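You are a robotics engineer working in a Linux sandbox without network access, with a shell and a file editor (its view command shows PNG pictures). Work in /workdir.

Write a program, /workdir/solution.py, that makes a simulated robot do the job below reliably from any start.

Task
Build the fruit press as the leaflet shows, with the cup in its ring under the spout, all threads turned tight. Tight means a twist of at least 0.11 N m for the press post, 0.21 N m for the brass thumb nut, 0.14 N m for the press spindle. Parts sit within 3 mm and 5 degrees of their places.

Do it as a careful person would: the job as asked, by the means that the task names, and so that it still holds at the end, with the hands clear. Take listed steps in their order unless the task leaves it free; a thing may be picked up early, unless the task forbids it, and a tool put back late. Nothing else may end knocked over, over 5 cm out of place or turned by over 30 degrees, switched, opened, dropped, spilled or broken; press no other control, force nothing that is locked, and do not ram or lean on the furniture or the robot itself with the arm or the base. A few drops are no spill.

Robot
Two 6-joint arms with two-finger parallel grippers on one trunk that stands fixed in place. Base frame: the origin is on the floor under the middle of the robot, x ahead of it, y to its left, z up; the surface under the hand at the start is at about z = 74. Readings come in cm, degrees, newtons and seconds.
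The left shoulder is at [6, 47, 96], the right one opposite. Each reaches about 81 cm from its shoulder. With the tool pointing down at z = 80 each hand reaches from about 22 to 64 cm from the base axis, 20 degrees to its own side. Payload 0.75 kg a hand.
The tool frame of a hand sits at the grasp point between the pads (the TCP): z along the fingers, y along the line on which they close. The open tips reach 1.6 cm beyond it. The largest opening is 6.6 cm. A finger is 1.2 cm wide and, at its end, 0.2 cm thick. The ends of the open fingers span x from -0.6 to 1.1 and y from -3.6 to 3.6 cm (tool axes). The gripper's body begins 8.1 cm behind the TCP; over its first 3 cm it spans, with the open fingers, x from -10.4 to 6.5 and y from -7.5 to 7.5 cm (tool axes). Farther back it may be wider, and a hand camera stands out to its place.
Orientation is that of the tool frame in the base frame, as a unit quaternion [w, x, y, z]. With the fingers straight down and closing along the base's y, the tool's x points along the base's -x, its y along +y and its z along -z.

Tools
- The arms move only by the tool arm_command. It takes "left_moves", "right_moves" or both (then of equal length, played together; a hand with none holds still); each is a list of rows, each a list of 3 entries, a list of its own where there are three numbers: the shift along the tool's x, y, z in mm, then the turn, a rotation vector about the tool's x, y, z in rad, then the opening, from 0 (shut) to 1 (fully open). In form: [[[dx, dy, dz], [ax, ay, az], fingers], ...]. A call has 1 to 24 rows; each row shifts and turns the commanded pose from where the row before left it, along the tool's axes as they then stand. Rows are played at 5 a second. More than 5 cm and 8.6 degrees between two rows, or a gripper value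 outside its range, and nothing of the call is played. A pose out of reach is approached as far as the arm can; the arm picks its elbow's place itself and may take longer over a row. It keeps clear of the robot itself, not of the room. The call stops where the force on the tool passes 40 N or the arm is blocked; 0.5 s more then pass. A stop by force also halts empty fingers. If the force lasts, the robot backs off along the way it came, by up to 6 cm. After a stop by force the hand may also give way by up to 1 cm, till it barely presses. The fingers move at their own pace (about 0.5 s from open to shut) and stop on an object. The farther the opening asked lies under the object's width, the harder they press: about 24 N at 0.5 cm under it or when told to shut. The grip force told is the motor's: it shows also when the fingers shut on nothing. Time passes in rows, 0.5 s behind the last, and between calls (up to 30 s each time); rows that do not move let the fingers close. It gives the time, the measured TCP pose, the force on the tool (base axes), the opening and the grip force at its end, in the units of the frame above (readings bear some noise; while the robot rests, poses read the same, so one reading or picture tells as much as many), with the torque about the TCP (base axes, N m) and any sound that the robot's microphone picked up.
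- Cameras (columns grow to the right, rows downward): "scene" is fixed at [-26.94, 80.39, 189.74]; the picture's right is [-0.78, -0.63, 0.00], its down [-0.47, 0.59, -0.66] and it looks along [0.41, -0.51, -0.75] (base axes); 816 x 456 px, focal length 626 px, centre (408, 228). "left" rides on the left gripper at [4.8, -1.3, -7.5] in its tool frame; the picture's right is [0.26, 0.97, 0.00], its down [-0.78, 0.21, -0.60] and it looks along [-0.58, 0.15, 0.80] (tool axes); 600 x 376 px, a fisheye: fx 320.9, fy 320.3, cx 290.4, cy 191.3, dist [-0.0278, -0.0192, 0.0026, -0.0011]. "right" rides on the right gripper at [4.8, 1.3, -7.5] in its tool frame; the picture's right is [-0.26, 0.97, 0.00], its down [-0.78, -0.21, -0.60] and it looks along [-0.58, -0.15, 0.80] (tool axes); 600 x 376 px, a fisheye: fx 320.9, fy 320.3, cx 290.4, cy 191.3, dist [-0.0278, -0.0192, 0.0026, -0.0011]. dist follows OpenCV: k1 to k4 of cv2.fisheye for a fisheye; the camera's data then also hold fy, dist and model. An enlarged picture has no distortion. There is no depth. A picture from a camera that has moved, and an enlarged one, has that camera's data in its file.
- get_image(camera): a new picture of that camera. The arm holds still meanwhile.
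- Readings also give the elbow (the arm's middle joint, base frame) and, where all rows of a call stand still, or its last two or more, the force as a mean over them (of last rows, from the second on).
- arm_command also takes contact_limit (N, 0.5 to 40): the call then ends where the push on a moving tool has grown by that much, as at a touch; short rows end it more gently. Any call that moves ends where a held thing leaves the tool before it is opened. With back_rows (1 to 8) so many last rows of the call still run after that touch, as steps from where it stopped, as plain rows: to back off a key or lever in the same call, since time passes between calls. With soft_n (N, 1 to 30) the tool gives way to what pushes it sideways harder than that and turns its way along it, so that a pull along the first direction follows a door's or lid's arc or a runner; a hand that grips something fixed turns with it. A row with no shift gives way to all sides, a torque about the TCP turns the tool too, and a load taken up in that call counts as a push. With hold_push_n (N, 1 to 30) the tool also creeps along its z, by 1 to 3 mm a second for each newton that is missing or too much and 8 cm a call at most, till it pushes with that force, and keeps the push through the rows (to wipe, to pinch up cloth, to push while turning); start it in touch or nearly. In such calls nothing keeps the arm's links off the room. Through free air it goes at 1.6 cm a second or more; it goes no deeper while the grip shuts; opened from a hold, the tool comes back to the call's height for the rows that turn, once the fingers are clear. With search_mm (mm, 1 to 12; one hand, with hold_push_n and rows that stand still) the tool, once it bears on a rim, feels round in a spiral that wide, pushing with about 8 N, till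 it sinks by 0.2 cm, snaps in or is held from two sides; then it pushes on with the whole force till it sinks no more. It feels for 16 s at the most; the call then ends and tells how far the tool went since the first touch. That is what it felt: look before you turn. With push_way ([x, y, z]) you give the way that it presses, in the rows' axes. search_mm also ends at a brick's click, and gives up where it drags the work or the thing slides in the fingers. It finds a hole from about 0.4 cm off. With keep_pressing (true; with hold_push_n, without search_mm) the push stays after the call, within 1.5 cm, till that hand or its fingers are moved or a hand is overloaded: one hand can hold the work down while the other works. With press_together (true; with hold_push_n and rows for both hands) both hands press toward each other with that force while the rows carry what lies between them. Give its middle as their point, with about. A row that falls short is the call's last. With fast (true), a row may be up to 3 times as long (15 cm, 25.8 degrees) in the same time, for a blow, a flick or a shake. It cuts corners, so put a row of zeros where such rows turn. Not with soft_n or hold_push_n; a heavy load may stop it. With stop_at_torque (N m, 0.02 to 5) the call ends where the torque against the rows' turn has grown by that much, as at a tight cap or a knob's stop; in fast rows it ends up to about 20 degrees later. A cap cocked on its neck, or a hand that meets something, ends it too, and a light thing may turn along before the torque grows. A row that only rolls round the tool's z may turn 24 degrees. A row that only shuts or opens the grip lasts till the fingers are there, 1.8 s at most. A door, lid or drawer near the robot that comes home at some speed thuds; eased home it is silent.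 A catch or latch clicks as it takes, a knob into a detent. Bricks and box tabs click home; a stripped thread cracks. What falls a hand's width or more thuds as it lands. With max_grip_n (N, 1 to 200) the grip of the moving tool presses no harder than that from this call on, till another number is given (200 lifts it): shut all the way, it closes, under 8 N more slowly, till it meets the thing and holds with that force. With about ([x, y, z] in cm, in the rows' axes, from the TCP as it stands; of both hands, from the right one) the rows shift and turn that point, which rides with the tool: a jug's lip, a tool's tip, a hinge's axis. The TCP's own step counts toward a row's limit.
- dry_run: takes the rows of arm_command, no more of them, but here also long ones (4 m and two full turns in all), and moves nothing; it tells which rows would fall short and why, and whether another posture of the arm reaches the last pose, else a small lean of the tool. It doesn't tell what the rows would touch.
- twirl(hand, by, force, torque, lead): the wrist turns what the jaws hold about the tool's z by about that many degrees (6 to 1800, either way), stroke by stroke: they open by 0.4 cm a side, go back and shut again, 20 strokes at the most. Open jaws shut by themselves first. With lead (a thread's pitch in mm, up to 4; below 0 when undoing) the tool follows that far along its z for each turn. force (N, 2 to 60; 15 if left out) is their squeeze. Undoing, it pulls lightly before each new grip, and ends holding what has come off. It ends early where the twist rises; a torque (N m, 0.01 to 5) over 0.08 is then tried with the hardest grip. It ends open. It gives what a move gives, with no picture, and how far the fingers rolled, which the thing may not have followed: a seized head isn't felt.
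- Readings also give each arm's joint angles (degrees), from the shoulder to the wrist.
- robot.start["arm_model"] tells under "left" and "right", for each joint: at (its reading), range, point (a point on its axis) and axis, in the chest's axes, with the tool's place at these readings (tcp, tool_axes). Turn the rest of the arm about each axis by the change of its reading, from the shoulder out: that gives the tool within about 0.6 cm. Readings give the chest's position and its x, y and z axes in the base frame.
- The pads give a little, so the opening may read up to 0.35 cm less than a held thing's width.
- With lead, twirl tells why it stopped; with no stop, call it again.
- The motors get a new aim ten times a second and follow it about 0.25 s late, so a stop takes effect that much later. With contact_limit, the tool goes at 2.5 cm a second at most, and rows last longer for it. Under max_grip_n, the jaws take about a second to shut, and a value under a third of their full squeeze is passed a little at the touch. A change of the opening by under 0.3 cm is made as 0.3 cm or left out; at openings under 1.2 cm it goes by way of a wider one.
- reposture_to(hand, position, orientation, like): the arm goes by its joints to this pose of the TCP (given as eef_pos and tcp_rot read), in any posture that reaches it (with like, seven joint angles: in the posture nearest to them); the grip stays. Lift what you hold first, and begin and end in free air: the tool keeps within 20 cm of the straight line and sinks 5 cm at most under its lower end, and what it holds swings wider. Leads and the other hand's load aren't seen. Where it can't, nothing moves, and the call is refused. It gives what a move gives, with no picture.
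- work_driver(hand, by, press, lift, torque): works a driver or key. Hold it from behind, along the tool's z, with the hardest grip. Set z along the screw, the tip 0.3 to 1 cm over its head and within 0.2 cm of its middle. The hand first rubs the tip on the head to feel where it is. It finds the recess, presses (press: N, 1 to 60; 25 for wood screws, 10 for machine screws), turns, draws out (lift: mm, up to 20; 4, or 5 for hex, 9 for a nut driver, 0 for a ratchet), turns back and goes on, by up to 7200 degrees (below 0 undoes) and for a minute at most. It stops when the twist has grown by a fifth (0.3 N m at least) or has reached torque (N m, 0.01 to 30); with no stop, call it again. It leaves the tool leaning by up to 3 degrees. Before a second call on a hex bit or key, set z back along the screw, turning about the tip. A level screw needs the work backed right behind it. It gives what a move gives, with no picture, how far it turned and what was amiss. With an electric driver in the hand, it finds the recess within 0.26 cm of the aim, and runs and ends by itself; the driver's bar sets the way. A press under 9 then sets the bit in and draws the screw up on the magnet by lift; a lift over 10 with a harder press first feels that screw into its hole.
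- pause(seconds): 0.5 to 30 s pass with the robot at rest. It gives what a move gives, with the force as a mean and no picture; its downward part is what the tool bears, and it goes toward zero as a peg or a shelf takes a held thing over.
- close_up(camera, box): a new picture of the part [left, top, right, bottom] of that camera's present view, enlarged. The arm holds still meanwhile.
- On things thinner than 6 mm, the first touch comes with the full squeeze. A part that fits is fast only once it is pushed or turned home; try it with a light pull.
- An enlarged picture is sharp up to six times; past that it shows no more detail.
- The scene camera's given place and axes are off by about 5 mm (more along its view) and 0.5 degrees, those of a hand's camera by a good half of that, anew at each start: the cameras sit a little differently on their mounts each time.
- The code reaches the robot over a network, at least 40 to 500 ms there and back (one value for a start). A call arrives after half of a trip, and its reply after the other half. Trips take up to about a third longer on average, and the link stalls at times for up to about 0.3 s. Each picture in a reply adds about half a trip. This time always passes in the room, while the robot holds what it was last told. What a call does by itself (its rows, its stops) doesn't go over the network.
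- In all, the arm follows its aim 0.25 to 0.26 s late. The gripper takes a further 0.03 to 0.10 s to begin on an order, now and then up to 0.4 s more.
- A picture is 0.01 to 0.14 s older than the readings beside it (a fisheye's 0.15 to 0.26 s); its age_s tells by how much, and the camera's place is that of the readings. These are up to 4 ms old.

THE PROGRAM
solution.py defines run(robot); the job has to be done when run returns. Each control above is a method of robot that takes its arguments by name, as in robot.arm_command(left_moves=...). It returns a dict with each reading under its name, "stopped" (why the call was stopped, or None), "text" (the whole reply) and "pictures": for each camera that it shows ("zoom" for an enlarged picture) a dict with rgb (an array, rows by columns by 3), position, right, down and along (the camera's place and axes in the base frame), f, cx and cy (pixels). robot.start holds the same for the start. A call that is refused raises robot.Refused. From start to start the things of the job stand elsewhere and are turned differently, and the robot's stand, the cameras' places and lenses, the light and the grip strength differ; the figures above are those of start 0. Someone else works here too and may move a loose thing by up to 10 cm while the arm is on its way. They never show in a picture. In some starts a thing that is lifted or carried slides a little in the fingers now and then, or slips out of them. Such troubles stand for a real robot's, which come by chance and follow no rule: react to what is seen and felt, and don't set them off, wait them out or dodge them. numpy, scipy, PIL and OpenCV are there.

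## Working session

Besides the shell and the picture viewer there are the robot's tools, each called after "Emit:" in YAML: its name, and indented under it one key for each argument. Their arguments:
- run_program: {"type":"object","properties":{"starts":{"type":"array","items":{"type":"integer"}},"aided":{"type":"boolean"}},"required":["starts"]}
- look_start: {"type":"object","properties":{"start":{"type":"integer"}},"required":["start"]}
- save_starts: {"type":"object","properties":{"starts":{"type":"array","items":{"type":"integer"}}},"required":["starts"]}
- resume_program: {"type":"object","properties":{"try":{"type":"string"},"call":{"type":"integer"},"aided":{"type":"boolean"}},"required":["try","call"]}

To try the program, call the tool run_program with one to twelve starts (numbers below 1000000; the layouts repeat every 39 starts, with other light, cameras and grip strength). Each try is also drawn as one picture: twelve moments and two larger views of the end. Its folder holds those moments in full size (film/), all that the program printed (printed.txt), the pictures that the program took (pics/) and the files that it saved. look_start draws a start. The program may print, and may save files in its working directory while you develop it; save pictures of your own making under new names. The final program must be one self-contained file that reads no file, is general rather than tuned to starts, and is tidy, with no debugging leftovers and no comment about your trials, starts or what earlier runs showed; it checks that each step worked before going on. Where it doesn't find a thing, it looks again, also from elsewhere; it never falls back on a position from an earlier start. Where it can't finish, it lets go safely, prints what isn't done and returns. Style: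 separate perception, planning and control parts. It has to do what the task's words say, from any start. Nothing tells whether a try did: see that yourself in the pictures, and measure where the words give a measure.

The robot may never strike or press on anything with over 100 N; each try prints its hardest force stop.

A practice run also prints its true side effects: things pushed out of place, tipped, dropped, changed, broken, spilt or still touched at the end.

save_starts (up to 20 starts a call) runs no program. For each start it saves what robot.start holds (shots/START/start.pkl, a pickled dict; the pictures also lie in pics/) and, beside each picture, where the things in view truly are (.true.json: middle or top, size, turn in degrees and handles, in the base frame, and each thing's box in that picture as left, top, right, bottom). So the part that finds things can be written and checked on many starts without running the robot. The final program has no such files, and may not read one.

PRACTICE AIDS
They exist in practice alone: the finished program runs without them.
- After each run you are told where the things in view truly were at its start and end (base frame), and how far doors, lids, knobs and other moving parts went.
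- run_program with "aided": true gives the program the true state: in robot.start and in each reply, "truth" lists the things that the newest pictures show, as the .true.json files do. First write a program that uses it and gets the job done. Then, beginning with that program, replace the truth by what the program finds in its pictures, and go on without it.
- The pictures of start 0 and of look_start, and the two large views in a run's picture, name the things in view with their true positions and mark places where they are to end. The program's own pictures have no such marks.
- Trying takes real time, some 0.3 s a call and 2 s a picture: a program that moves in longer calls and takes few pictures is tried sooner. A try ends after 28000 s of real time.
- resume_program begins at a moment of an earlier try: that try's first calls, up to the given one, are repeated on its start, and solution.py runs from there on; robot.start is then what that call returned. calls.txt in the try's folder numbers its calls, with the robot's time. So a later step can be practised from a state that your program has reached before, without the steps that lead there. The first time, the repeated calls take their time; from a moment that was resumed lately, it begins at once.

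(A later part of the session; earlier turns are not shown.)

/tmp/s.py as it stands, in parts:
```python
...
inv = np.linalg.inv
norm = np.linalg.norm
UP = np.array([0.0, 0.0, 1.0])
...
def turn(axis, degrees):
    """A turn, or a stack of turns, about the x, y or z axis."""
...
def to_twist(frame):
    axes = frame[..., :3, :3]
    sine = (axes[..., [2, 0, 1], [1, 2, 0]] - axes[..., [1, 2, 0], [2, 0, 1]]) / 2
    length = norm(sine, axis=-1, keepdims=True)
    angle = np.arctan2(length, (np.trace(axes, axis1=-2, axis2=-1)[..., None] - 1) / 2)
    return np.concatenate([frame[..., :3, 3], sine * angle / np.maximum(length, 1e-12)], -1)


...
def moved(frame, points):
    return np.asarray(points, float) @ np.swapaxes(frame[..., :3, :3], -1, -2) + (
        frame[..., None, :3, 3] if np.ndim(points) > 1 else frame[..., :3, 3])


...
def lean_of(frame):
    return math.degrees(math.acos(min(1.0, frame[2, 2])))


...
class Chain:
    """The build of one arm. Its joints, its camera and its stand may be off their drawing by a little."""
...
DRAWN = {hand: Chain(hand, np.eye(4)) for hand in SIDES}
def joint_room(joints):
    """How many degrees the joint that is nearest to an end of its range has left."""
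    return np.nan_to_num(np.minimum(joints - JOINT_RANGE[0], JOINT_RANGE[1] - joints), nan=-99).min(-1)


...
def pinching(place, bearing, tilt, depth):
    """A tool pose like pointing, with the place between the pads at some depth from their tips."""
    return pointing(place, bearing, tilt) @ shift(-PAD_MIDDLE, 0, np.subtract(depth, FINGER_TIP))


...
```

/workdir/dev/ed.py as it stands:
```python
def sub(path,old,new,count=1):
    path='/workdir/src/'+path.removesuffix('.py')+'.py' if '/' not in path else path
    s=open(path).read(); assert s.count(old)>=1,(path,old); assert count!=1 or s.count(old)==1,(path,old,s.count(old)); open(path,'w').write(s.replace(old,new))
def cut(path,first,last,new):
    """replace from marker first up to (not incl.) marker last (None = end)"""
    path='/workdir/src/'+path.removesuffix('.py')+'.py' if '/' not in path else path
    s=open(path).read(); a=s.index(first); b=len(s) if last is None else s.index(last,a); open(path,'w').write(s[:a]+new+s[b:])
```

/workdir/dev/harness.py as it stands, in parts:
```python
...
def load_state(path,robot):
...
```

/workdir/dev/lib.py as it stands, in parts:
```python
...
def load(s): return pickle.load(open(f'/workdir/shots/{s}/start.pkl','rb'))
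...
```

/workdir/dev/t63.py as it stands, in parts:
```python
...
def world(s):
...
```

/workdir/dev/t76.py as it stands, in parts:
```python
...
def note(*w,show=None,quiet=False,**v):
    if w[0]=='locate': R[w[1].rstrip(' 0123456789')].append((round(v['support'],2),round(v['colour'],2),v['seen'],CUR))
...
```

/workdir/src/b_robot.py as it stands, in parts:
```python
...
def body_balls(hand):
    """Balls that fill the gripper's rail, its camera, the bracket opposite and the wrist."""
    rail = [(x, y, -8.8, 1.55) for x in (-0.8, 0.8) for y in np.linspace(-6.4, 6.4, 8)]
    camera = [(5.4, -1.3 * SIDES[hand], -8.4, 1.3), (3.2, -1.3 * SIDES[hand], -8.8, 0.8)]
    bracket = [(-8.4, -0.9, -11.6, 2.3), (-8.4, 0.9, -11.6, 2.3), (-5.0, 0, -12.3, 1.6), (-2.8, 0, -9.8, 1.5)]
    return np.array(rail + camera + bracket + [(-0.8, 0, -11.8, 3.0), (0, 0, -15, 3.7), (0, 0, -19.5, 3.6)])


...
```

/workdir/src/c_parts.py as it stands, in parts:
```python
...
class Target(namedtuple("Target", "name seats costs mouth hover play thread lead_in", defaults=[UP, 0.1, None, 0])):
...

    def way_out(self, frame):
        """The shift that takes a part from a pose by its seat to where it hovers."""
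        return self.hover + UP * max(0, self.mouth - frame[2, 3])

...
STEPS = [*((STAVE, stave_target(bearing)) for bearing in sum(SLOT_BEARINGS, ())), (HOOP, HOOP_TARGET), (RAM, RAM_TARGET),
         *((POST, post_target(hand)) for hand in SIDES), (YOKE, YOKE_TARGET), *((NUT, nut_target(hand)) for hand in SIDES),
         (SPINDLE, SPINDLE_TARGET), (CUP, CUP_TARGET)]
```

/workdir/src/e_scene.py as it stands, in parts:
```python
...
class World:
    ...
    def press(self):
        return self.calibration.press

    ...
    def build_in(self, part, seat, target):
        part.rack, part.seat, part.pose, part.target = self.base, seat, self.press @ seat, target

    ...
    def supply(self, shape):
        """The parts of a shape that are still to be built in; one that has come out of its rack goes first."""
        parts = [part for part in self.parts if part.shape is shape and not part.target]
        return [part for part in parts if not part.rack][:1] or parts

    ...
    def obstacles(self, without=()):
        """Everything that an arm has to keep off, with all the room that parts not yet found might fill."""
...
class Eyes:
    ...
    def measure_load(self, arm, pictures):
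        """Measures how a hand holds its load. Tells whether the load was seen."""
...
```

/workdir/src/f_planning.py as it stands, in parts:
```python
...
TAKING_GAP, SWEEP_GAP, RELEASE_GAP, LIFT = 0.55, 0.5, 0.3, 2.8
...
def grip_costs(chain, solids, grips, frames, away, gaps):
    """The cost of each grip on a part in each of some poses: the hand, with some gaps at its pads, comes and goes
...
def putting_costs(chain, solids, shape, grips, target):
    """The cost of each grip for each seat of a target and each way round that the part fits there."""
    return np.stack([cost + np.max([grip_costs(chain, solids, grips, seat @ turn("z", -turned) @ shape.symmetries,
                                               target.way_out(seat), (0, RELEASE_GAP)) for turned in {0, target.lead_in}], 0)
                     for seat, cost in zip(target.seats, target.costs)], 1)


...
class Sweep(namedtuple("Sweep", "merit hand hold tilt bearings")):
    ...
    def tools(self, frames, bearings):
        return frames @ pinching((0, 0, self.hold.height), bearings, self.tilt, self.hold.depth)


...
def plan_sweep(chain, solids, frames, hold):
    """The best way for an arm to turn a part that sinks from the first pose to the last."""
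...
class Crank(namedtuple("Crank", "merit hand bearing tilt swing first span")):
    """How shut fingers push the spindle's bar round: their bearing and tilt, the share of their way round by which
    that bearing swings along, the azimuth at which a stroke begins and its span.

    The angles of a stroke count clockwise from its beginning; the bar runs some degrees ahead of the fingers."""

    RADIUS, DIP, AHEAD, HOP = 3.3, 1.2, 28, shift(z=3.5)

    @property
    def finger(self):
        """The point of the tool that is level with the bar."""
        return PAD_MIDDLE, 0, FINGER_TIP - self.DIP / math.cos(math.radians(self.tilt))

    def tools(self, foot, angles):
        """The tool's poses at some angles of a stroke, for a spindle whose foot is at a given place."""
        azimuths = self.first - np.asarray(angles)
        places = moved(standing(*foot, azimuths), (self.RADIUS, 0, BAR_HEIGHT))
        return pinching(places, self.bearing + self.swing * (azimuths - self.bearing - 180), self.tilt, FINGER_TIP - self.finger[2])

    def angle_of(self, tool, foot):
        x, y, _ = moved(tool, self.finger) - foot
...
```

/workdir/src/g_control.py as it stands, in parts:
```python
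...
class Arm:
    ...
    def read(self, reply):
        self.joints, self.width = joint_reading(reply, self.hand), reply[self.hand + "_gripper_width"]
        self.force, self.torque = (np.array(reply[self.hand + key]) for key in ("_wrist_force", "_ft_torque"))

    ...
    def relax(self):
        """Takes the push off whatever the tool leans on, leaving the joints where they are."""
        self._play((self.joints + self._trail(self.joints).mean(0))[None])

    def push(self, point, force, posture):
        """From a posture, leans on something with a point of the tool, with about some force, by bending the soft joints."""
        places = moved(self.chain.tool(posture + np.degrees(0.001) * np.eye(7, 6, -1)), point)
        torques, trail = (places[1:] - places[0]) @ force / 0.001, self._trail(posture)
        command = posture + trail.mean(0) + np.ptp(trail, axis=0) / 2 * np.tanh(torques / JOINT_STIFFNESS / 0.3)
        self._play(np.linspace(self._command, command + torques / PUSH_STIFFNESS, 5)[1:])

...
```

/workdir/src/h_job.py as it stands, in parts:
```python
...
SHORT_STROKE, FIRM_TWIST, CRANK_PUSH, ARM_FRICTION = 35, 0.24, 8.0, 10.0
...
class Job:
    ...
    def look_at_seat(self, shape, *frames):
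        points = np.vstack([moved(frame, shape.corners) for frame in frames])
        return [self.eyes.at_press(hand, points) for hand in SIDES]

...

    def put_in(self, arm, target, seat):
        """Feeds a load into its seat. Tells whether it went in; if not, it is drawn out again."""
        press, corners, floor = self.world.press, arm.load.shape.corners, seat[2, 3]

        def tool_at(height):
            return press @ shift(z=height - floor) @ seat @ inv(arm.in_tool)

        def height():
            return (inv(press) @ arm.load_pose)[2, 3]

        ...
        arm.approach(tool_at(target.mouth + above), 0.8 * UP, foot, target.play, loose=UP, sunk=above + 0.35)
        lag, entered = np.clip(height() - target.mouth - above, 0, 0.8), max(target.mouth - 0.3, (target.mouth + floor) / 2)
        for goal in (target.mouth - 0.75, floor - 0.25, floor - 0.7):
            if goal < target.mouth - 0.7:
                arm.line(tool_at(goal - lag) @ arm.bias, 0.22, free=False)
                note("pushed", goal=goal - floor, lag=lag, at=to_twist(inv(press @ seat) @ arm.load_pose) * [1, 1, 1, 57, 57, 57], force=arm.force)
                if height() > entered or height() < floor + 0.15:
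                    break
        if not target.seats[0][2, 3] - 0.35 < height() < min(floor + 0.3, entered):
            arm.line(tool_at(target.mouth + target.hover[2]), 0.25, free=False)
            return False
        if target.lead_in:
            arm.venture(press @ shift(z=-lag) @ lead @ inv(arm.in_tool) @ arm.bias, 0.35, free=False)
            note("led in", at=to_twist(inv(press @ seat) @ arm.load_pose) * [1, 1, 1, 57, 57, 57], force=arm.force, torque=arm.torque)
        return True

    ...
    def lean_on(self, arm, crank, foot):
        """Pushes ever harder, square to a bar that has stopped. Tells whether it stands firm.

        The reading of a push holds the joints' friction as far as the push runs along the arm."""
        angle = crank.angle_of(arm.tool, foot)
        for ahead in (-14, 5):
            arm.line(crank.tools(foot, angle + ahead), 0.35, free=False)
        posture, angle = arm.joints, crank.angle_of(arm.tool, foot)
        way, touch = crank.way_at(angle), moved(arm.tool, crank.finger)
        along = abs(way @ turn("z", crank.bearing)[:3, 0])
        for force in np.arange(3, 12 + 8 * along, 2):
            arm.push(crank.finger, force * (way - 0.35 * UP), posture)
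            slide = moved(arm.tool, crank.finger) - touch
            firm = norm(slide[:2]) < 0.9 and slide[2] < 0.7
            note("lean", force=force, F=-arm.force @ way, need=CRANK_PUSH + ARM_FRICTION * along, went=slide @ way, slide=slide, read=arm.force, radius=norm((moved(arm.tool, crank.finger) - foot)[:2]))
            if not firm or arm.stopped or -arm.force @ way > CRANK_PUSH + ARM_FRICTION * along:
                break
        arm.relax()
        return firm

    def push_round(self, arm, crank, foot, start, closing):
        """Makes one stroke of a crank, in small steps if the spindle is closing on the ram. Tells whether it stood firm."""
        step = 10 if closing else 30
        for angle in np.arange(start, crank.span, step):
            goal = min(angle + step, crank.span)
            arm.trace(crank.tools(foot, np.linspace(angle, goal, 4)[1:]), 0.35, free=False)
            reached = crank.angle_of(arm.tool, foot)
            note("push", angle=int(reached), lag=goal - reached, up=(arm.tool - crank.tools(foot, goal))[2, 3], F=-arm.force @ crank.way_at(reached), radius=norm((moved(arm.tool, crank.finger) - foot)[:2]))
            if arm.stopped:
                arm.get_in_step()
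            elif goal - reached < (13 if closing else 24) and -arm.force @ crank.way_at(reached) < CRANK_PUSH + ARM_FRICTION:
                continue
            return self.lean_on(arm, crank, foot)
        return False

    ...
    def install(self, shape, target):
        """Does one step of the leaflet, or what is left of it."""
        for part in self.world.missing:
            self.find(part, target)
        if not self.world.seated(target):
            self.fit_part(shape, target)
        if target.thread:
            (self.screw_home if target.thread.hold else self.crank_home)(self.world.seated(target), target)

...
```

```bash
cd /workdir; cat dev/ed.py; cat dev/use.sh; cat dev/e30.py; cat dev/e31.py; sed -n 215,312p src/d_vision.py | head -30; grep -h "^lean\|lean " runs/040_start{18,27,37}/notes.txt | cut -c1-220 | tail -30
```

```text
def sub(path,old,new,count=1):
    path='/workdir/src/'+path.removesuffix('.py')+'.py' if '/' not in path else path
    s=open(path).read(); assert s.count(old)>=1,(path,old); assert count!=1 or s.count(old)==1,(path,old,s.count(old)); open(path,'w').write(s.replace(old,new))
def cut(path,first,last,new):
    """replace from marker first up to (not incl.) marker last (None = end)"""
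    path='/workdir/src/'+path.removesuffix('.py')+'.py' if '/' not in path else path
    s=open(path).read(); a=s.index(first); b=len(s) if last is None else s.index(last,a); open(path,'w').write(s[:a]+new+s[b:])
#!/bin/bash
# dev solution.py = src + harness + given experiment files
cd /workdir; cat src/*.py dev/harness.py "$@" > solution.py; echo "np.set_printoptions(suppress=True,linewidth=200,precision=2)" >> solution.py; python dev/lint.py solution.py
import traceback
def tr(robot,name):
    if 'truth' not in robot.last: return None
    o=[o for o in true_things(robot.last) if o['name']==name]
    return (o[0]['centre'],o[0]['yaw'],o[0]['tilt']) if o else None
_run,_install,_survey=run,Job.install,Job.survey
def _timed(f,name):
    def g(job,*a):
        t=job.robot.t; n=name(*a)
        try: f(job,*a)
        except Exception as e:
            print('\n FAIL',n,job.robot.n,end=' '); save_state(job,'stuck'+n)
            if not isinstance(e,(Stuck,job.robot.Refused)): print(traceback.format_exc()[-1100:])
            raise
        print(n,'%d'%(job.robot.t-t),end='; '); save_state(job,n); note('DONE',n)
    return g
Job.install=_timed(_install,lambda s,t:t.name.replace('stave at ','s').replace(' degrees','').replace(' ',''))
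Job.survey=_timed(_survey,lambda:'survey')
def run(robot):
    NOTE['robot']=robot=Logged(robot); t0=time.process_time()
    _run(robot); print('\ncalls',robot.n,'cpu %d'%(time.process_time()-t0))
DROP_LAYOUTS=set(eval(open('/workdir/dev/drop_layouts.txt').read()))
def layout_of(start):
    LAY=pickle.load(open('/workdir/dev/layouts.pkl','rb')); things=true_things(start)
    def d(L): return sum(min(norm(np.subtract(o['centre'],p['centre'])) for p in L) for o in things)
    return min(LAY,key=lambda s:d(LAY[s]))
DROP={'armed':False,'rng':None,'n':0}
_follow=Arm.follow
def _dropping(arm,path,pace=1.0,free=True,**o):
    if DROP['armed'] and arm.load and free and pace==0.8 and len(path)>6:
        DROP['armed']=False; f=DROP['rng'].uniform(0.08,0.8)
        _follow(arm,path[:max(2,int(f*len(path)))],pace,free); p=arm.load_pose
        note('DROP',arm.load.name,f=f,at=p[:3,3]); DROP['n']=arm.robot.n
        arm.open_to(min(6.6,arm.width+1.0)); arm.open_to(0)
        return _follow(arm,path[int(f*len(path)):],pace,free)
    return _follow(arm,path,pace,free,**o)
def drop_run(robot):
    Arm.follow=_dropping; DROP['rng']=np.random.default_rng(int(abs(robot.start['left_wrist_force'][0])*1000+abs(robot.start['right_wrist_force'][1])*70))
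    job=Job(robot); W=job.world
    job.persist(job.wake,attempts=2); job.persist(job.survey,attempts=3)
    def fit(shape,target):
        for part in W.missing: job.find(part,target)
        if not W.seated(target): job.fit_part(shape,target)
    def trial(shape,target):
        for part in W.missing: job.find(part,target)
        arm=next((a for a in job.arms.values() if a.load),None) or job.pick_up(W.supply(shape),target)
        if DROP['armed']: job.go(arm,arm.chain.joints_for(shift(0,0,0)@pose((*(arm.tool[:2,3]*.5+W.press[:2,3]*.5+[-4,0]),100),arm.tool[:3,:3])))
        job.set_down(arm)
    plan=[(fit,*s) for s in STEPS[:5]]+[(fit,*STEPS[k]) for k in (11,12,13)]+[(trial,*STEPS[k]) for k in (10,14,15,17,18)]
    for work,shape,target in plan:
        if robot.t>2500: break
        DROP['armed']=True; t=robot.t; n=target.name.replace('stave at ','s').replace(' degrees','').replace(' ','')
        try:
            job.persist(work,shape,target,attempts=5); print(n,'%d'%(robot.t-t),end='; '); note('DONE',n)
        except Exception as e:
            print('\n FAIL',n,robot.n,e); note('FAIL',n,e); save_state(job,'stuck'+n); DROP['armed']=False
            if not isinstance(e,Stuck): print(traceback.format_exc()[-700:])
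            try: job.persist(job.stand_clear,attempts=2)
            except Exception as e:
                print('no clear',e)
                for a in job.arms.values():
                    if a.load: W.parts.remove(a.load); a.load=None; a.open_to(6)
            for part in list(W.parts):
                if part.last_seen is not None or (part.shape is shape and not part.rack and shape in (STAVE,POST)):
                    part.last_seen=None
                    W.parts.remove(part)
    job.persist(job.stand_clear,attempts=2)
_full=run
def run(robot):
    if 'truth' in robot.start and layout_of(robot.start) in DROP_LAYOUTS:
        NOTE['robot']=robot=Logged(robot); drop_run(robot); print('\ncalls',robot.n)
    else: _full(robot)
        v, u = np.unravel_index(best.argmax(), best.shape)
        if best[v, u] > 0:
            places.append((best[v, u], standing(*(middle + cell * ([u, v] - half)), level, yaws[turned[v, u]])))
        cv2.circle(best, (int(u), int(v)), int(1.5 / cell), -1.0, -1)
    return places


def fisheye_slopes(lens, pixels):
    """The directions, as slopes against the camera's axis, in which pixels of a hand's camera look."""
    plain = (pixels - [lens["cx"], lens["cy"]]) / [lens["f"], lens["fy"]]
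    bent = angle = norm(plain, axis=-1, keepdims=True) + 1e-9
    for _ in range(6):
        angle = bent / np.polyval([*lens["dist"][::-1], 1], angle ** 2)
    return plain / bent * np.tan(angle)


class Zoom:
    """Chooses the box of a hand's camera whose enlargement, the square round its corners, holds a given field."""

    def __init__(self, lens):
        height, width = lens["rgb"].shape[:2]
        columns = [span for span in itertools.combinations(range(0, width + 1, 20), 2) if span[1] - span[0] >= 80]
        rows = [span for span in itertools.combinations(range(0, height + 1, 25), 2) if span[1] - span[0] >= 50]
        self.boxes = np.array([(left, top, right, bottom) for left, right in columns for top, bottom in rows])
        slopes = fisheye_slopes(lens, self.boxes[:, [[0, 1], [2, 1], [0, 3], [2, 3]]])
        self.middles, self.halves = (slopes.min(1) + slopes.max(1)) / 2, np.ptp(slopes, axis=1).max(1) / 2

    def box_for(self, points, margin):
        slopes = (points[:, :2] / points[:, 2:].clip(0.3)).clip(-2, 2)
        needed = np.maximum(self.middles - slopes.min(0), slopes.max(0) - self.middles).max(1) + margin
[1006] lean force=3.00 F=5.25 need=12.09 went=0.02 slide=[ 0.01  0.02 -0.01] read=[-0.6 -5.4  2.7] radius=3.80
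[1007] lean force=5.00 F=5.32 need=12.09 went=0.12 slide=[ 0.04  0.11 -0.04] read=[-0.8 -5.4  5.6] radius=3.76
[1008] lean force=7.00 F=5.71 need=12.09 went=0.22 slide=[ 0.09  0.2  -0.05] read=[-3.9 -4.6  5.1] radius=3.71
[1009] lean force=9.00 F=6.79 need=12.09 went=0.36 slide=[ 0.17  0.32 -0.06] read=[-5.1 -5.3  8.2] radius=3.62
[1010] lean force=11.00 F=8.84 need=12.09 went=0.42 slide=[ 0.22  0.37 -0.07] read=[-5.1 -7.5 11.1] radius=3.57
[1011] lean force=13.00 F=8.95 need=12.09 went=0.82 slide=[ 0.38  0.74 -0.12] read=[-7.7 -6.6 13.3] radius=3.42
[1012] lean force=15.00 F=11.39 need=12.09 went=0.85 slide=[ 0.38  0.76 -0.12] read=[-8.5 -8.9 10.7] radius=3.42
[1006] lean force=3.00 F=4.73 need=14.39 went=0.02 slide=[ 0.02  0.03 -0.  ] read=[ 0.7 -4.7  5.2] radius=3.22
[1007] lean force=5.00 F=8.24 need=14.39 went=0.04 slide=[-0.01  0.04 -0.01] read=[-0.1 -8.5  1.2] radius=3.24
[1008] lean force=7.00 F=8.08 need=14.39 went=0.16 slide=[-0.07  0.15  0.  ] read=[ 0.9 -8.1  1.7] radius=3.21
[1009] lean force=9.00 F=7.31 need=14.39 went=0.22 slide=[-0.1  0.2  0. ] read=[ 3.8 -6.6  2.8] radius=3.20
[1010] lean force=11.00 F=8.50 need=14.39 went=0.40 slide=[-0.16  0.37 -0.02] read=[ 3.9 -7.8  4.2] radius=3.16
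[1011] lean force=13.00 F=10.58 need=14.39 went=0.48 slide=[-0.21  0.44 -0.02] read=[ 4.9 -9.7  4.1] radius=3.15
[1012] lean force=15.00 F=11.28 need=14.39 went=0.63 slide=[-0.26  0.59 -0.05] read=[  6.2 -10.1   4.2] radius=3.12
[1013] lean force=17.00 F=9.88 need=14.39 went=0.74 slide=[-0.28  0.7  -0.06] read=[ 7.7 -8.3  5.3] radius=3.09
[1036] lean force=3.00 F=4.20 need=11.65 went=0.04 slide=[-0.02  0.05 -0.  ] read=[-1.8 -3.8  0.8] radius=3.58
[1037] lean force=5.00 F=3.05 need=11.65 went=0.15 slide=[-0.01  0.17 -0.  ] read=[-1.2 -2.8  3.8] radius=3.56
[1038] lean force=7.00 F=5.45 need=11.65 went=0.21 slide=[ 0.01  0.22 -0.01] read=[-3.7 -4.4  4.4] radius=3.54
[1039] lean force=9.00 F=6.04 need=11.65 went=0.42 slide=[ 0.1   0.42 -0.03] read=[-6.3 -4.   5.9] radius=3.45
[1040] lean force=11.00 F=8.59 need=11.65 went=0.48 slide=[ 0.14  0.46 -0.04] read=[-5.9 -6.9 13.6] radius=3.40
[1041] lean force=13.00 F=10.63 need=11.65 went=0.78 slide=[ 0.25  0.74 -0.05] read=[-7.4 -8.5 11.9] radius=3.31
```

```bash
cd /workdir; cat > /tmp/e1.py <<'EOF'
exec(open('/workdir/dev/ed.py').read())
cut('h_job','        along = abs(way @ turn("z", crank.bearing)[:3, 0])','    def push_round','''        along = abs(way @ turn("z", crank.bearing)[:3, 0])
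        needed, felt = CRANK_PUSH + ARM_FRICTION * along, 0
        for force in np.arange(3, 20 + 8 * along, 2):
            arm.push(crank.finger, force * (way - 0.35 * UP), posture)
            slide = moved(arm.tool, crank.finger) - touch
            note("lean", force=force, F=-arm.force @ way, need=needed, went=slide @ way, slide=slide, read=arm.force, radius=norm((moved(arm.tool, crank.finger) - foot)[:2]))
            if norm(slide[:2]) > 1.5 or slide[2] > 0.7:
                break
            felt = max(felt, -arm.force @ way)
            if arm.stopped or felt > needed:
                break
        arm.relax()
        return felt > needed - 2

''')
sub('h_job','''        if not target.seats[0][2, 3] - 0.35 < height() < min(floor + 0.3, entered):
''','''        if not target.seats[0][2, 3] - 0.35 < height() < min(floor + 0.3, entered) or (target.on_stud and self.askew(arm, seat)):
''')
sub('h_job','''    def put_in(self, arm, target, seat):''','''    def askew(self, arm, seat):
        """Looks whether a load has tipped or slid in the fingers instead of going onto its stud."""
        self.eyes.measure_load(arm, self.look_at_seat(arm.load.shape, arm.load_pose))
        off = inv(self.world.press @ seat) @ arm.load_pose
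        note("on stud", off=to_twist(off)[:3], lean=lean_of(off))
        return norm(off[:2, 3]) > 0.2 or off[2, 3] > 0.2 or lean_of(off) > 5

    def put_in(self, arm, target, seat):''')
sub('c_parts','''    def way_out(self, frame):''','''    @property
    def on_stud(self):
        return bool(self.thread and self.thread.hold)

    def way_out(self, frame):''')
sub('h_job','(self.screw_home if target.thread.hold else self.crank_home)','(self.screw_home if target.on_stud else self.crank_home)')
sub('f_planning','''    return np.stack([cost + np.max([grip_costs(chain, solids, grips, seat @ turn("z", -turned) @ shape.symmetries,
                                               target.way_out(seat), (0, RELEASE_GAP)) for turned in {0, target.lead_in}], 0)
''','''    turns = turn("z", -np.unique(np.linspace(0, target.lead_in, 4)))
    return np.stack([cost + np.max([grip_costs(chain, solids, grips, seat @ turned @ shape.symmetries,
                                               target.way_out(seat), (0, RELEASE_GAP)) for turned in turns], 0)
''')
sub('b_robot','''    return np.array(rail + camera + bracket + ''','''    corners = [(-10, y, z, 0.45) for y in (-1.8, 1.8) for z in (-10, -13.2)]
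    corners += [(x, y, -7.9, 0.45) for x in (-1.5, 1.5) for y in (-7.1, 7.1)]
    return np.array(rail + camera + bracket + corners + ''')
EOF
python /tmp/e1.py; export OMP_NUM_THREADS=1 OPENBLAS_NUM_THREADS=1; cat dev/t63.py; cat dev/t81.py; cat dev/t82.py
```

```text
exec(open('/workdir/dev/lib.py').read())
NOTE['save']=False
B=pickle.load(open('dev/bases.pkl','rb')); LAY=pickle.load(open('dev/layouts.pkl','rb'))
class Cal: pass
def world(s):
    c=Cal(); c.press=standing(*B[s][:2,3],74); c.chains=DRAWN; W=World(c); put_truth(W,LAY[s]); W.surveyed=True; W.leaflet.pose=c.press@shift(25,-28,0)
    W.spindle.pose=W.post_rack.pose@SPINDLE_SEAT@turn('z',90)
    for f in glob.glob('/workdir/runs/035_*start%d'%s)+glob.glob('/workdir/runs/035_*_%d'%s):
        g=glob.glob(f+'/state/*survey*')
        if g:
            O=load_state(g[0],None).world
            if O.spindle.pose is not None: W.spindle.pose=O.spindle.pose
            if O.leaflet.pose is not None: W.leaflet.pose=O.leaflet.pose
    if os.path.exists('dev/spindles.pkl'): W.spindle.pose=pickle.load(open('dev/spindles.pkl','rb')).get(s,W.spindle.pose)
    return W
def step(W,shape,target):
    out=''; held=None
    for attempt in range(6):
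        if held is None:
            pk=plan_pick(W,W.supply(shape),target)
            if not np.isfinite(pk.cost): return out+'NOGRIP'
            out+='%s%.0f'%(pk.hand[0],pk.cost); part=pk.part; held=(pk.hand,pk.grip); W.take_out(part,None)
        hand,grip=held; T=target.within(W.press)
        c=putting_costs(DRAWN[hand],W.obstacles(),shape,[grip],T)[0].min()
        if c<=AWKWARD:
            W.build_in(part,target.home,target); return out+('' if len(out)<3 else '=%.0f'%c)
        o=other_hand(hand); costs=putting_costs(DRAWN[o],W.obstacles(),shape,shape.grips,T).min((1,2))
        met=meeting(DRAWN[hand],DRAWN[o],grip,shape,np.where(costs<AWKWARD-1,costs,np.inf),W.obstacles())
        if met: held=(o,met[2]); out+='>H'; continue
        spot=plan_rest(W,DRAWN[hand],part,grip,target)
        if spot is None: return out+'NOREST'
        part.pose=spot; held=None; out+='>R%s'%(inv(W.press)@spot)[:2,3].round(0)
    return out+'LOOP'
if __name__=='__main__':
  for s in map(int,sys.argv[1:]):
    W=world(s); r=[]; t0=time.process_time(); worst=0
    for k,(shape,target) in enumerate(STEPS):
        t1=time.process_time(); x=step(W,shape,target); worst=max(worst,time.process_time()-t1)
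        if len(x)>2 or x[1]>'3': r.append(f"{target.name.replace('stave at ','s').replace(' degrees','')}:{x}")
        part=W.seated(target)
        if not part: W.build_in(W.supply(shape)[0],target.home,target); part=W.seated(target)
        if target.thread:
            ends=[W.press@target.seats[0],W.press@target.home]
            if target.thread.hold:
                sw=[x for x in [plan_sweep(c,W.obstacles([part]),ends,target.thread.hold) for c in DRAWN.values()] if x]
                if not sw: r.append(target.name+':NOSWEEP')
                elif np.ptp(max(sw).bearings)<90: r.append(target.name+':span%d'%np.ptp(max(sw).bearings))
            else:
                cr=[x for x in [plan_crank(c,W.obstacles([part]),ends[0][:3,3],ends[1][:3,3]) for c in DRAWN.values()] if x]
                r.append('crank:'+('%s%d'%(max(cr).hand[0],max(cr).tilt) if cr else 'NONE'))
    print(s,B[s][:2,3].round(0),'%ds/%d'%(time.process_time()-t0,worst),' '.join(r),flush=True)
exec(open('/workdir/dev/t63.py').read().split("if __name__")[0])
print(len(SPINDLE.grips))
for s in map(int,sys.argv[1:]):
    W=world(s)
    for k in (0,1):
        t=time.time(); a=plan_pick(W,[W.spindle],SPINDLE_TARGET); T=W.spindle.pose@a.variant@a.grip.tool
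        print(s,k,'%s %.1f gap %.2f'%(a.hand,a.cost,a.gap),moved(a.grip.tool,(.3,0,1.15)).round(1),'z',T[:3,2].round(2),'y',T[:3,1].round(2),DRAWN[a.hand].joints_for(T).round(0),'%.1fs'%(time.time()-t))
        for shape,t in STEPS[:-2]*(1-k): W.build_in(W.supply(shape)[0],t.home,t)
exec(open('/workdir/dev/t63.py').read().split("if __name__")[0])
for s in map(int,sys.argv[1:]):
    W=world(s); r=[]
    for part,t in ((W.spindle,SPINDLE_TARGET),(W.cup,CUP_TARGET)):
        if moved(inv(W.press)@part.pose,part.shape.middle)[0]>0 and barred_later(W,part,t):
            t0=time.time(); pk=plan_pick(W,[part],t); W.take_out(part,None); spot=plan_rest(W,DRAWN[pk.hand],part,pk.grip,t); part.pose=spot
            r.append((part.name,pk.hand,round(pk.cost,1),None if spot is None else (inv(W.press)@spot)[:3,3].round(0),round(plan_pick(W,[part],t).cost,1),'%.0fs'%(time.time()-t0)))
    for part,t in ((W.yoke,YOKE_TARGET),(W.hoop,HOOP_TARGET)):
        t0=time.time(); pk=plan_pick(W,[part],t); old=part.pose; W.take_out(part,None); spot=plan_rest(W,DRAWN[pk.hand],part,pk.grip,t); part.pose=old
        r.append((part.name,None if spot is None else (inv(W.press)@spot)[:2,3].round(0),'%.0fs'%(time.time()-t0)))
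    print(s,r,flush=True)
```

```bash
cd /workdir; export OMP_NUM_THREADS=1 OPENBLAS_NUM_THREADS=1; (timeout 560 python dev/t63.py $(seq 0 2 38) > /tmp/a.txt 2>&1 &); timeout 560 python dev/t63.py $(seq 1 2 38) > /tmp/b.txt 2>&1; sleep 5; cat /tmp/a.txt /tmp/b.txt | sort -n | cut -c1-200
```

```text
0 [41. 10.] 24s/15 spindle:r5>H=0 crank:l5
1 [46.  5.] 15s/8 crank:l25
2 [46.  5.] 14s/7 crank:l25
3 [41. -0.] 17s/8 crank:r25
4 [41.  1.] 16s/8 crank:l25
5 [51.  0.] 16s/6 s-18:l3>H=1 s-54:l3>H=0 s-90:l3>H=0 crank:r45
6 [45.  0.] 15s/7 crank:r30
7 [41.  0.] 16s/8 crank:r25
8 [51.  5.] 13s/8 yoke:r4 spindle:r5 crank:l35
9 [52.  0.] 16s/6 s-18:l3>H=1 s-54:l3>H=0 s-90:l3>H=0 crank:r45
10 [46. 15.] 24s/13 hoop:r3>H=0 yoke:r6>H=2 spindle:r13>H=1 crank:l5
11 [56.  5.] 13s/5 s-18:l4 s-54:l3>H=1 yoke:r5>H=3 left nut:r9>R[-18.  -4.]l0=0 right nut:span80 spindle:r4 crank:l45
12 [46. 10.] 15s/7 yoke:r4 crank:l15
13 [46.  5.] 17s/10 spindle:l7 crank:l25
14 [56.  5.] 16s/9 s-18:l4 s-54:l3>H=1 yoke:r5>H=3 left nut:r9>R[-18.  -4.]l0=0 right nut:span80 spindle:r5>H=1 crank:l45
15 [47.  9.] 15s/7 yoke:r4 crank:l15
16 [50. 10.] 16s/6 yoke:r5>H=3 left nut:r9>R[-18.  -8.]l0=0 crank:l25
17 [56. 10.] 19s/11 hoop:r3>H=1 right post:span85 left nut:r9>R[-18. -12.]l0=0 right nut:span25 spindle:r5>H=2 crank:l35
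18 [46.  5.] 14s/7 crank:l25
19 [51. -5.] 17s/6 s-18:l3>H=0 s-54:l3>H=0 s-90:l3>H=0 crank:r30
20 [45.  5.] 15s/7 crank:l25
21 [51.  5.] 13s/6 crank:l30
22 [56. -5.] 18s/5 s18:l5>H=3 s-18:l4>H=1 s-54:l3>H=1 s-90:l3>H=1 s162:l4>H=1 s126:l4>H=1 s90:l5>H=4 left nut:span80 crank:r45
23 [46.  5.] 14s/7 crank:l25
24 [56. 11.] 22s/11 hoop:r3>H=1 right post:span75 yoke:r5>H=3 left nut:r9>R[-18. -12.]l0=0 right nut:span35 spindle:r5>H=1 crank:l35
25 [46. 10.] 17s/8 yoke:r6>H=3 crank:l15
26 [51.  9.] 14s/6 yoke:l5 crank:l25
27 [42. -0.] 16s/8 crank:r25
28 [51. -0.] 18s/6 s-18:l3>H=1 s-54:l3>H=0 s-90:l3>H=0 crank:r45
29 [46. 10.] 16s/8 crank:l15
30 [51. 16.] 16s/5 hoop:r3>H=0 yoke:r5>H=3 left nut:l4 spindle:NOGRIP crank:l15
31 [56.  8.] 21s/11 hoop:r4>H=0 yoke:r5>H=3 left nut:r9>R[-18.  -8.]l0=0 right nut:span50 spindle:r5>H=3 crank:l40
32 [41. -3.] 19s/8 crank:r20
33 [51. 15.] 16s/6 hoop:r3>H=0 yoke:l4 crank:l15
34 [41. 15.] 18s/10 spindle:r4 crank:l0
35 [42. 10.] 17s/9 yoke:r4 crank:l5
37 [46. 10.] 16s/7 yoke:r4 crank:l15
```

```bash
cd /workdir; export OMP_NUM_THREADS=1 OPENBLAS_NUM_THREADS=1; cat /tmp/a.txt /tmp/b.txt | sort -n | tail -4 | cut -c1-200; grep -c "def askew" src/h_job.py; timeout 300 python dev/t82.py 30 38 & timeout 300 python dev/t81.py 30 13 10; wait
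```

```text
35 [42. 10.] 17s/9 yoke:r4 crank:l5
36 [41.  5.] 17s/9 yoke:r4 crank:l15
37 [46. 10.] 16s/7 yoke:r4 crank:l15
38 [56. 15.] 19s/11 hoop:r3>H=0 yoke:l4 right nut:span60 spindle:r5>H=1 crank:l30 cup:l7
1
869
30 0 left 17.5 gap 0.84 [3.  0.  8.1] z [ 0.15 -0.63 -0.76] y [-0.03  0.77 -0.64] [20. 66. 46. 43. 53.  2.] 5.3s
30 1 left inf gap 0.55 [-0.4  0.2  7.7] z [ 0.76 -0.62  0.16] y [-0.32 -0.15  0.94] [ 24.  78.  65. 163.  64.  82.] 6.5s
13 0 left 6.7 gap 0.55 [3.  0.  8.1] z [ 0.05 -0.43 -0.9 ] y [-0.1   0.9  -0.43] [66. 39. 96. 21. 22. 54.] 9.5s
13 1 left 6.7 gap 0.55 [3.  0.  8.1] z [ 0.05 -0.43 -0.9 ] y [-0.1   0.9  -0.43] [66. 39. 96. 21. 22. 54.] 11.1s
10 0 right 12.0 gap 0.69 [ 3.  -0.   8.1] z [ 0.22  0.4  -0.89] y [-0.73 -0.54 -0.42] [ 44.  65.  42.  11.  47. -91.] 6.2s
10 1 right 13.3 gap 0.84 [ 3.  -0.   8.1] z [ 0.16  0.69 -0.71] y [-0.56 -0.52 -0.64] [  38.   60.   59.   52.   34. -141.] 8.5s
30 [('spindle', 'left', np.float64(17.5), array([-9., 21.,  1.]), np.float64(2.3), '42s'), ('yoke', array([-18., -28.]), '2s'), ('hoop', array([ 10., -28.]), '6s')]
38 [('cup', 'left', np.float64(4.1), array([-14.,  32.,   0.]), np.float64(0.0), '2s'), ('yoke', array([-10.,  40.]), '3s'), ('hoop', array([  6., -32.]), '6s')]
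```

```bash
cd /workdir; export OMP_NUM_THREADS=1 OPENBLAS_NUM_THREADS=1; grep -h "sweep\|pick spindle" runs/040_start{31,30,13}/notes.txt | cut -c1-170; ls runs | tail -30 | tr '\n' ' '; cat > dev/t85.py <<'EOF'
exec(open('/workdir/dev/t63.py').read().split("if __name__")[0])
old=body_balls
for s in map(int,sys.argv[1:]):
    W=world(s)
    for shape,t in STEPS[:-3]: W.build_in(W.supply(shape)[0],t.home,t)
    target=STEPS[-3][1]; ends=[W.press@target.seats[0],W.press@target.home]
    for name,f in (('new',old),('no rail',lambda h:np.delete(old(h),np.arange(26,30),0)),('none',lambda h:np.delete(old(h),np.arange(22,30),0))):
        body_balls=f
        sw=[plan_sweep(c,W.obstacles(),ends,target.thread.hold) for c in DRAWN.values()]
        print(s,name,[(x.hand,x.tilt,np.ptp(x.bearings)) for x in sw if x])
    body_balls=old
print(old('left')[22:30])
EOF
python dev/t85.py 17 24 31 38
```

```text
[371] sweep left tilt=10 span=165.00
[501] sweep right tilt=45 span=80.00
[681] sweep left tilt=25 span=155.00
[801] sweep right tilt=50 span=85.00
[922] pick spindle right cost=2.66 gap=0.55 width=1.40 at=[ 0.04 -0.14  5.43] tilt=5.36
[80] pick spindle left cost=20.37 gap=0.84 width=1.00 at=[3.07 0.13 8.2 ] tilt=39.20
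[386] sweep left tilt=0 span=325.00
[504] sweep left tilt=40 span=130.00
[671] sweep left tilt=0 span=325.00
[781] sweep left tilt=25 span=85.00
[898] pick spindle left cost=2.40 gap=0.55 width=1.40 at=[-0.04  0.14  5.43] tilt=5.94
[339] sweep left tilt=0 span=325.00
[452] sweep right tilt=15 span=165.00
[607] sweep left tilt=0 span=325.00
[708] sweep right tilt=30 span=155.00
[817] pick spindle right cost=7.71 gap=0.55 width=1.00 at=[ 3.03 -0.2   8.07] tilt=7.38
038_start61 038_start63 038_start67 038_start69 038_start73 038_start77 039_start101 039_start104 039_start107 039_start111 039_start78 039_start79 039_start80 039_start81 039_start86 039_start88 039_start91 039_start98 040_start10 040_start13 040_start15 040_start18 040_start27 040_start30 040_start31 040_start32 040_start37 040_start38 040_start6 040_start9 17 new [('left', 50, np.float64(30.0)), ('right', 35, np.float64(25.0))]
17 no rail [('left', 50, np.float64(30.0)), ('right', 35, np.float64(25.0))]
17 none [('left', 50, np.float64(30.0)), ('right', 35, np.float64(25.0))]
24 new [('left', 50, np.float64(30.0)), ('right', 50, np.float64(35.0))]
24 no rail [('left', 50, np.float64(30.0)), ('right', 50, np.float64(35.0))]
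24 none [('left', 50, np.float64(30.0)), ('right', 50, np.float64(35.0))]
31 new [('left', 50, np.float64(25.0)), ('right', 35, np.float64(50.0))]
31 no rail [('left', 50, np.float64(25.0)), ('right', 35, np.float64(50.0))]
31 none [('left', 50, np.float64(25.0)), ('right', 35, np.float64(50.0))]
38 new [('left', 35, np.float64(60.0)), ('right', 50, np.float64(20.0))]
38 no rail [('left', 35, np.float64(60.0)), ('right', 50, np.float64(20.0))]
38 none [('left', 35, np.float64(60.0)), ('right', 50, np.float64(20.0))]
[[-10.    -1.8  -10.     0.45]
 [-10.    -1.8  -13.2    0.45]
 [-10.     1.8  -10.     0.45]
 [-10.     1.8  -13.2    0.45]
 [ -1.5   -7.1   -7.9    0.45]
 [ -1.5    7.1   -7.9    0.45]
 [  1.5   -7.1   -7.9    0.45]
 [  1.5    7.1   -7.9    0.45]]
```

```bash
cd /workdir; export OMP_NUM_THREADS=1 OPENBLAS_NUM_THREADS=1; grep -h "sweep" runs/038_start63/notes.txt | cut -c1-170; cat > dev/t86.py <<'EOF'
exec(open('/workdir/dev/t63.py').read().split("if __name__")[0])
CH=[]
for f in sorted(glob.glob('runs/0[34][809]_start*/state/*survey*')):
    try: CH.append(load_state(f,None).world.calibration.chains)
    except Exception as e: pass
pickle.dump([{h:(c.offsets,c.stand,c.mount) for h,c in ch.items()} for ch in CH],open('dev/chains.pkl','wb'))
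print(len(CH),np.std([c['left'].offsets for c in CH],0))
old=nimble
for s in map(int,sys.argv[1:]):
    W=world(s)
    for shape,t in STEPS[:-3]: W.build_in(W.supply(shape)[0],t.home,t)
    target=STEPS[-3][1]; ends=[W.press@target.seats[0],W.press@target.home]
    for name,f in (('now',old),('relaxed',lambda j:(joint_room(j)>3)&(j[...,2]>31)&(j[...,4]>14))):
        nimble=f; r=[]
        for ch in CH[::2]:
            sw=[x for x in [plan_sweep(c,W.obstacles(),ends,target.thread.hold) for c in ch.values()] if x]
            r.append(int(np.ptp(max(sw).bearings)) if sw else 0)
        print(s,name,sorted(r))
    nimble=old
EOF
python dev/t86.py 17 24 38 11
```

```text
[376] sweep left tilt=0 span=325.00
[573] sweep right tilt=45 span=75.00
[765] sweep left tilt=20 span=165.00
[891] sweep right tilt=-45 span=20.00
36 [0.92 0.21 0.27 2.86 1.37 2.48]
17 now [25, 25, 25, 25, 25, 25, 25, 25, 25, 25, 25, 25, 25, 30, 30, 35, 35, 35]
17 relaxed [35, 35, 35, 35, 35, 35, 35, 35, 35, 35, 35, 40, 40, 45, 45, 45, 45, 45]
24 now [30, 30, 30, 30, 35, 35, 35, 35, 35, 35, 35, 35, 35, 35, 35, 35, 35, 35]
24 relaxed [25, 25, 25, 25, 25, 25, 25, 25, 25, 25, 30, 30, 30, 30, 30, 35, 35, 35]
38 now [60, 60, 60, 60, 60, 60, 60, 60, 60, 60, 60, 60, 60, 60, 65, 65, 65, 70]
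38 relaxed [70, 70, 70, 70, 70, 70, 70, 70, 70, 70, 70, 70, 70, 70, 70, 70, 70, 70]
11 now [80, 80, 80, 80, 80, 80, 80, 80, 80, 80, 80, 80, 80, 80, 80, 80, 80, 80]
11 relaxed [80, 85, 85, 85, 90, 90, 90, 90, 90, 90, 90, 90, 90, 90, 90, 90, 90, 90]
```

```bash
cd /workdir; export OMP_NUM_THREADS=1 OPENBLAS_NUM_THREADS=1; cat > /tmp/e1.py <<'EOF'
exec(open('/workdir/dev/ed.py').read())
sub('f_planning','''        return frames @ pinching((0, 0, self.hold.height), bearings, self.tilt, self.hold.depth)
''','''        """The fingers take hold a little higher the more they tilt, as their lower corners dip."""
        height = self.hold.height + np.interp(abs(self.tilt), (35, 50), (0, 0.15))
        return frames @ pinching((0, 0, height), bearings, self.tilt, self.hold.depth)
''')
EOF
python /tmp/e1.py; cat > dev/t86.py <<'EOF'
exec(open('/workdir/dev/t63.py').read().split("if __name__")[0])
CH=[]
for d in pickle.load(open('dev/chains.pkl','rb'))[::4]:
    ch={}
    for h,(o,st,m) in d.items():
        c=Chain(h,m); c.offsets,c.stand=o,st; ch[h]=c
    CH.append(ch)
for s in map(int,sys.argv[1:]):
    W=world(s)
    for shape,target in STEPS[:-2]:
        if target.on_stud:
            ends=[W.press@target.seats[0],W.press@target.home]; r=[]
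            for ch in CH:
                sw=[x for x in [plan_sweep(c,W.obstacles(),ends,target.thread.hold) for c in ch.values()] if x]
                r.append('%s%d:%d'%(max(sw).hand[0],max(sw).tilt,np.ptp(max(sw).bearings)) if sw else 'NONE')
            print(s,target.name,*r)
        W.build_in(W.supply(shape)[0],target.home,target)
EOF
python dev/t86.py 17 24 38 11 22 31
```

```text
17 left post l0:325 l0:325 l0:325 l0:325 l0:325 l0:325 l0:325 l0:325 l0:325
17 right post r45:85 r45:80 r45:80 r45:75 r45:85 r45:85 r45:80 r45:80 r45:80
17 left nut l20:165 l20:165 l25:165 l25:165 l20:165 l20:165 l20:165 l25:165 l20:165
17 right nut r50:85 r50:85 r50:85 r50:80 r50:85 r50:85 r50:85 r50:85 r50:85
24 left post l0:325 l0:325 l0:325 l0:325 l0:325 l0:325 l0:325 l0:325 l0:325
24 right post r45:75 r45:75 r45:75 r45:75 r45:75 r45:75 r45:75 r45:75 r45:75
24 left nut l20:165 l15:165 l20:165 l20:165 l15:165 l15:165 l15:165 l20:165 l20:165
24 right nut r50:80 r50:80 r50:80 r50:75 r50:80 r50:80 r50:80 r50:80 r50:75
38 left post l0:325 l0:325 l0:325 l0:325 l0:325 l0:325 l0:325 l0:325 l0:330
38 right post l45:100 l45:100 l45:100 l45:95 l45:100 l45:100 l45:100 l45:100 l45:100
38 left nut l0:325 l0:325 l0:325 l0:325 l0:325 l0:325 l0:325 l0:325 l0:330
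38 right nut l45:90 l45:90 l45:90 l45:90 l45:90 l45:90 l45:90 l45:90 l45:90
11 left post l35:155 l30:155 l35:155 l35:155 l30:155 l30:155 l30:155 l35:155 l35:155
11 right post r45:110 r45:110 r45:110 r45:110 r45:110 r45:110 r45:110 r45:110 r45:110
11 left nut l35:145 l35:145 l35:145 l35:145 l35:145 l35:145 l35:145 l35:145 l35:145
11 right nut r45:100 r45:100 r45:100 r45:100 r45:100 r45:100 r45:100 r45:100 r45:100
22 left post l45:110 l45:110 l45:110 l45:110 l45:110 l45:110 l45:110 l45:110 l45:110
22 right post r30:155 r30:155 r30:155 r35:155 r30:155 r30:155 r35:155 r30:155 r35:155
22 left nut l45:100 l45:100 l45:100 l45:100 l45:105 l45:105 l45:100 l45:100 l45:100
22 right nut r35:145 r35:145 r35:145 r35:145 r35:145 r35:145 r35:145 r35:145 r35:145
31 left post l20:170 l15:170 l15:165 l10:160 l10:170 l15:170 l15:170 l20:170 l20:170
31 right post r45:90 r45:90 r45:90 r45:85 r45:90 r45:90 r45:90 r45:90 r45:90
31 left nut l35:160 l20:150 l35:160 l35:160 l30:160 l30:160 l20:150 l35:160 l35:160
31 right nut r50:95 r50:90 r50:95 r50:90 r50:95 r50:95 r50:90 r50:90 r50:90
```

```bash
cd /workdir; cat dev/t78.py; sed -n 1,200p dev/harness.py | grep -n "^def \|^class " ; ls runs/040_start{6,10,15}/state/ | grep stuck; grep -h "search nut" runs/040_start{6,10,15}/notes.txt | cut -c1-160 | head -12
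```

```text
exec(open('/workdir/dev/lib.py').read())
NOTE['save']=False
for path in sys.argv[1:]:
    try: job=load_state(path,None)
    except Exception as e: continue
    W=job.world; f=os.path.dirname(os.path.dirname(path)); n=int(os.path.basename(path).split('_')[0])
    name=os.path.basename(path).split('stuck')[1][:-4]
    shape,target=next((s,t) for s,t in STEPS if t.name.replace('stave at ','s').replace(' degrees','').replace(' ','')==name)
    parts=W.supply(shape)
    if parts[0].pose is None: print(f[-7:],n,'missing'); continue
    t=time.time(); p=plan_pick(W,parts,target); c=moved(parts[0].pose,shape.middle)
    log=read_calls(f); T=[o for e in log[max(0,n-6):n] for o in true_things(e[2]) if shape is STAVE and 'stave' in o['name']]
    o=min(T,key=lambda o:norm(o['centre']-c)) if T else {'centre':c,'tilt':0}
    print(f[-7:],n,p.part.name,'at',c.round(1),'rel',(c-W.press[:3,3]).round(0),'lean %.0f yaw %.0f'%(lean_of(parts[0].pose),yaw_of(parts[0].pose@turn('y',-90))),'err',(c-o['centre']).round(1),o['tilt'],'->',p.hand,'%.1f gap %.2f'%(p.cost,p.gap),'%.1fs'%(time.time()-t))
3:class Logged:
20:def read_calls(folder):
26:def unpack(e): return {**e,'pictures':{c:{**p,'rgb':cv2.imdecode(p['rgb'],1)} for c,p in e['pictures'].items()}}
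28:def note(*words,show=None,quiet=False,**values):
41:def save_state(job,name):
60:def load_state(path,robot):
73:def true_things(reply):
76:def put_truth(W,things):
83:def pack_picture(p):
86:def unpack_picture(t):
89:def dump_case(tag,pictures,**kw):
93:def load_case(path):
96:def _dumping_measure(s,part,pictures,guess,*a,**k):
100:class Replay:
110:def replay(folder,state):
637_stuckleftnut.pkl
664_stuckleftnut.pkl
691_stuckleftnut.pkl
717_stuckleftnut.pkl
743_stuckleftnut.pkl
770_stuckleftnut.pkl
596_stuckleftnut.pkl
625_stuckleftnut.pkl
652_stuckleftnut.pkl
678_stuckleftnut.pkl
704_stuckleftnut.pkl
730_stuckleftnut.pkl
596_stuckleftnut.pkl
627_stuckleftnut.pkl
653_stuckleftnut.pkl
679_stuckleftnut.pkl
705_stuckleftnut.pkl
731_stuckleftnut.pkl
[605] search nut 1 supports=[0.13 0.26 0.41] at=[ 32.25 -13.42  75.18] yaw=0.00 lean=0.01
[607] search nut 1 supports=[0.1  0.29 0.68] at=[ 39.26 -23.72  76.99] yaw=101.06 lean=0.55
[627] search nut 1 supports=[0.14 0.3  0.74] at=[ 39.19 -23.89  76.95] yaw=101.06 lean=0.46
[631] search nut 1 supports=[0.09 0.19 0.77] at=[ 38.95 -24.14  76.61] yaw=101.06 lean=0.45
[633] search nut 1 supports=[0.1  0.21 0.77] at=[ 39.06 -24.17  76.8 ] yaw=101.06 lean=0.48
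[653] search nut 1 supports=[0.14 0.25 0.77] at=[ 39.4  -23.92  76.9 ] yaw=101.06 lean=0.64
[657] search nut 1 supports=[0.21 0.15 0.4 ] at=[ 40.61 -22.31  76.67] yaw=0.00 lean=0.00
[659] search nut 1 supports=[0.17 0.18 0.69] at=[ 38.93 -24.29  76.82] yaw=101.06 lean=0.20
[679] search nut 1 supports=[0.15 0.23 0.77] at=[ 39.04 -24.39  76.78] yaw=101.06 lean=0.18
[683] search nut 1 supports=[0.16 0.27 0.81] at=[ 39.32 -23.76  76.84] yaw=101.06 lean=0.56
[685] search nut 1 supports=[0.13 0.29 0.81] at=[ 39.35 -23.73  76.98] yaw=101.06 lean=0.54
[705] search nut 1 supports=[0.15 0.33 0.7 ] at=[ 39.15 -23.88  77.28] yaw=101.06 lean=0.78
```

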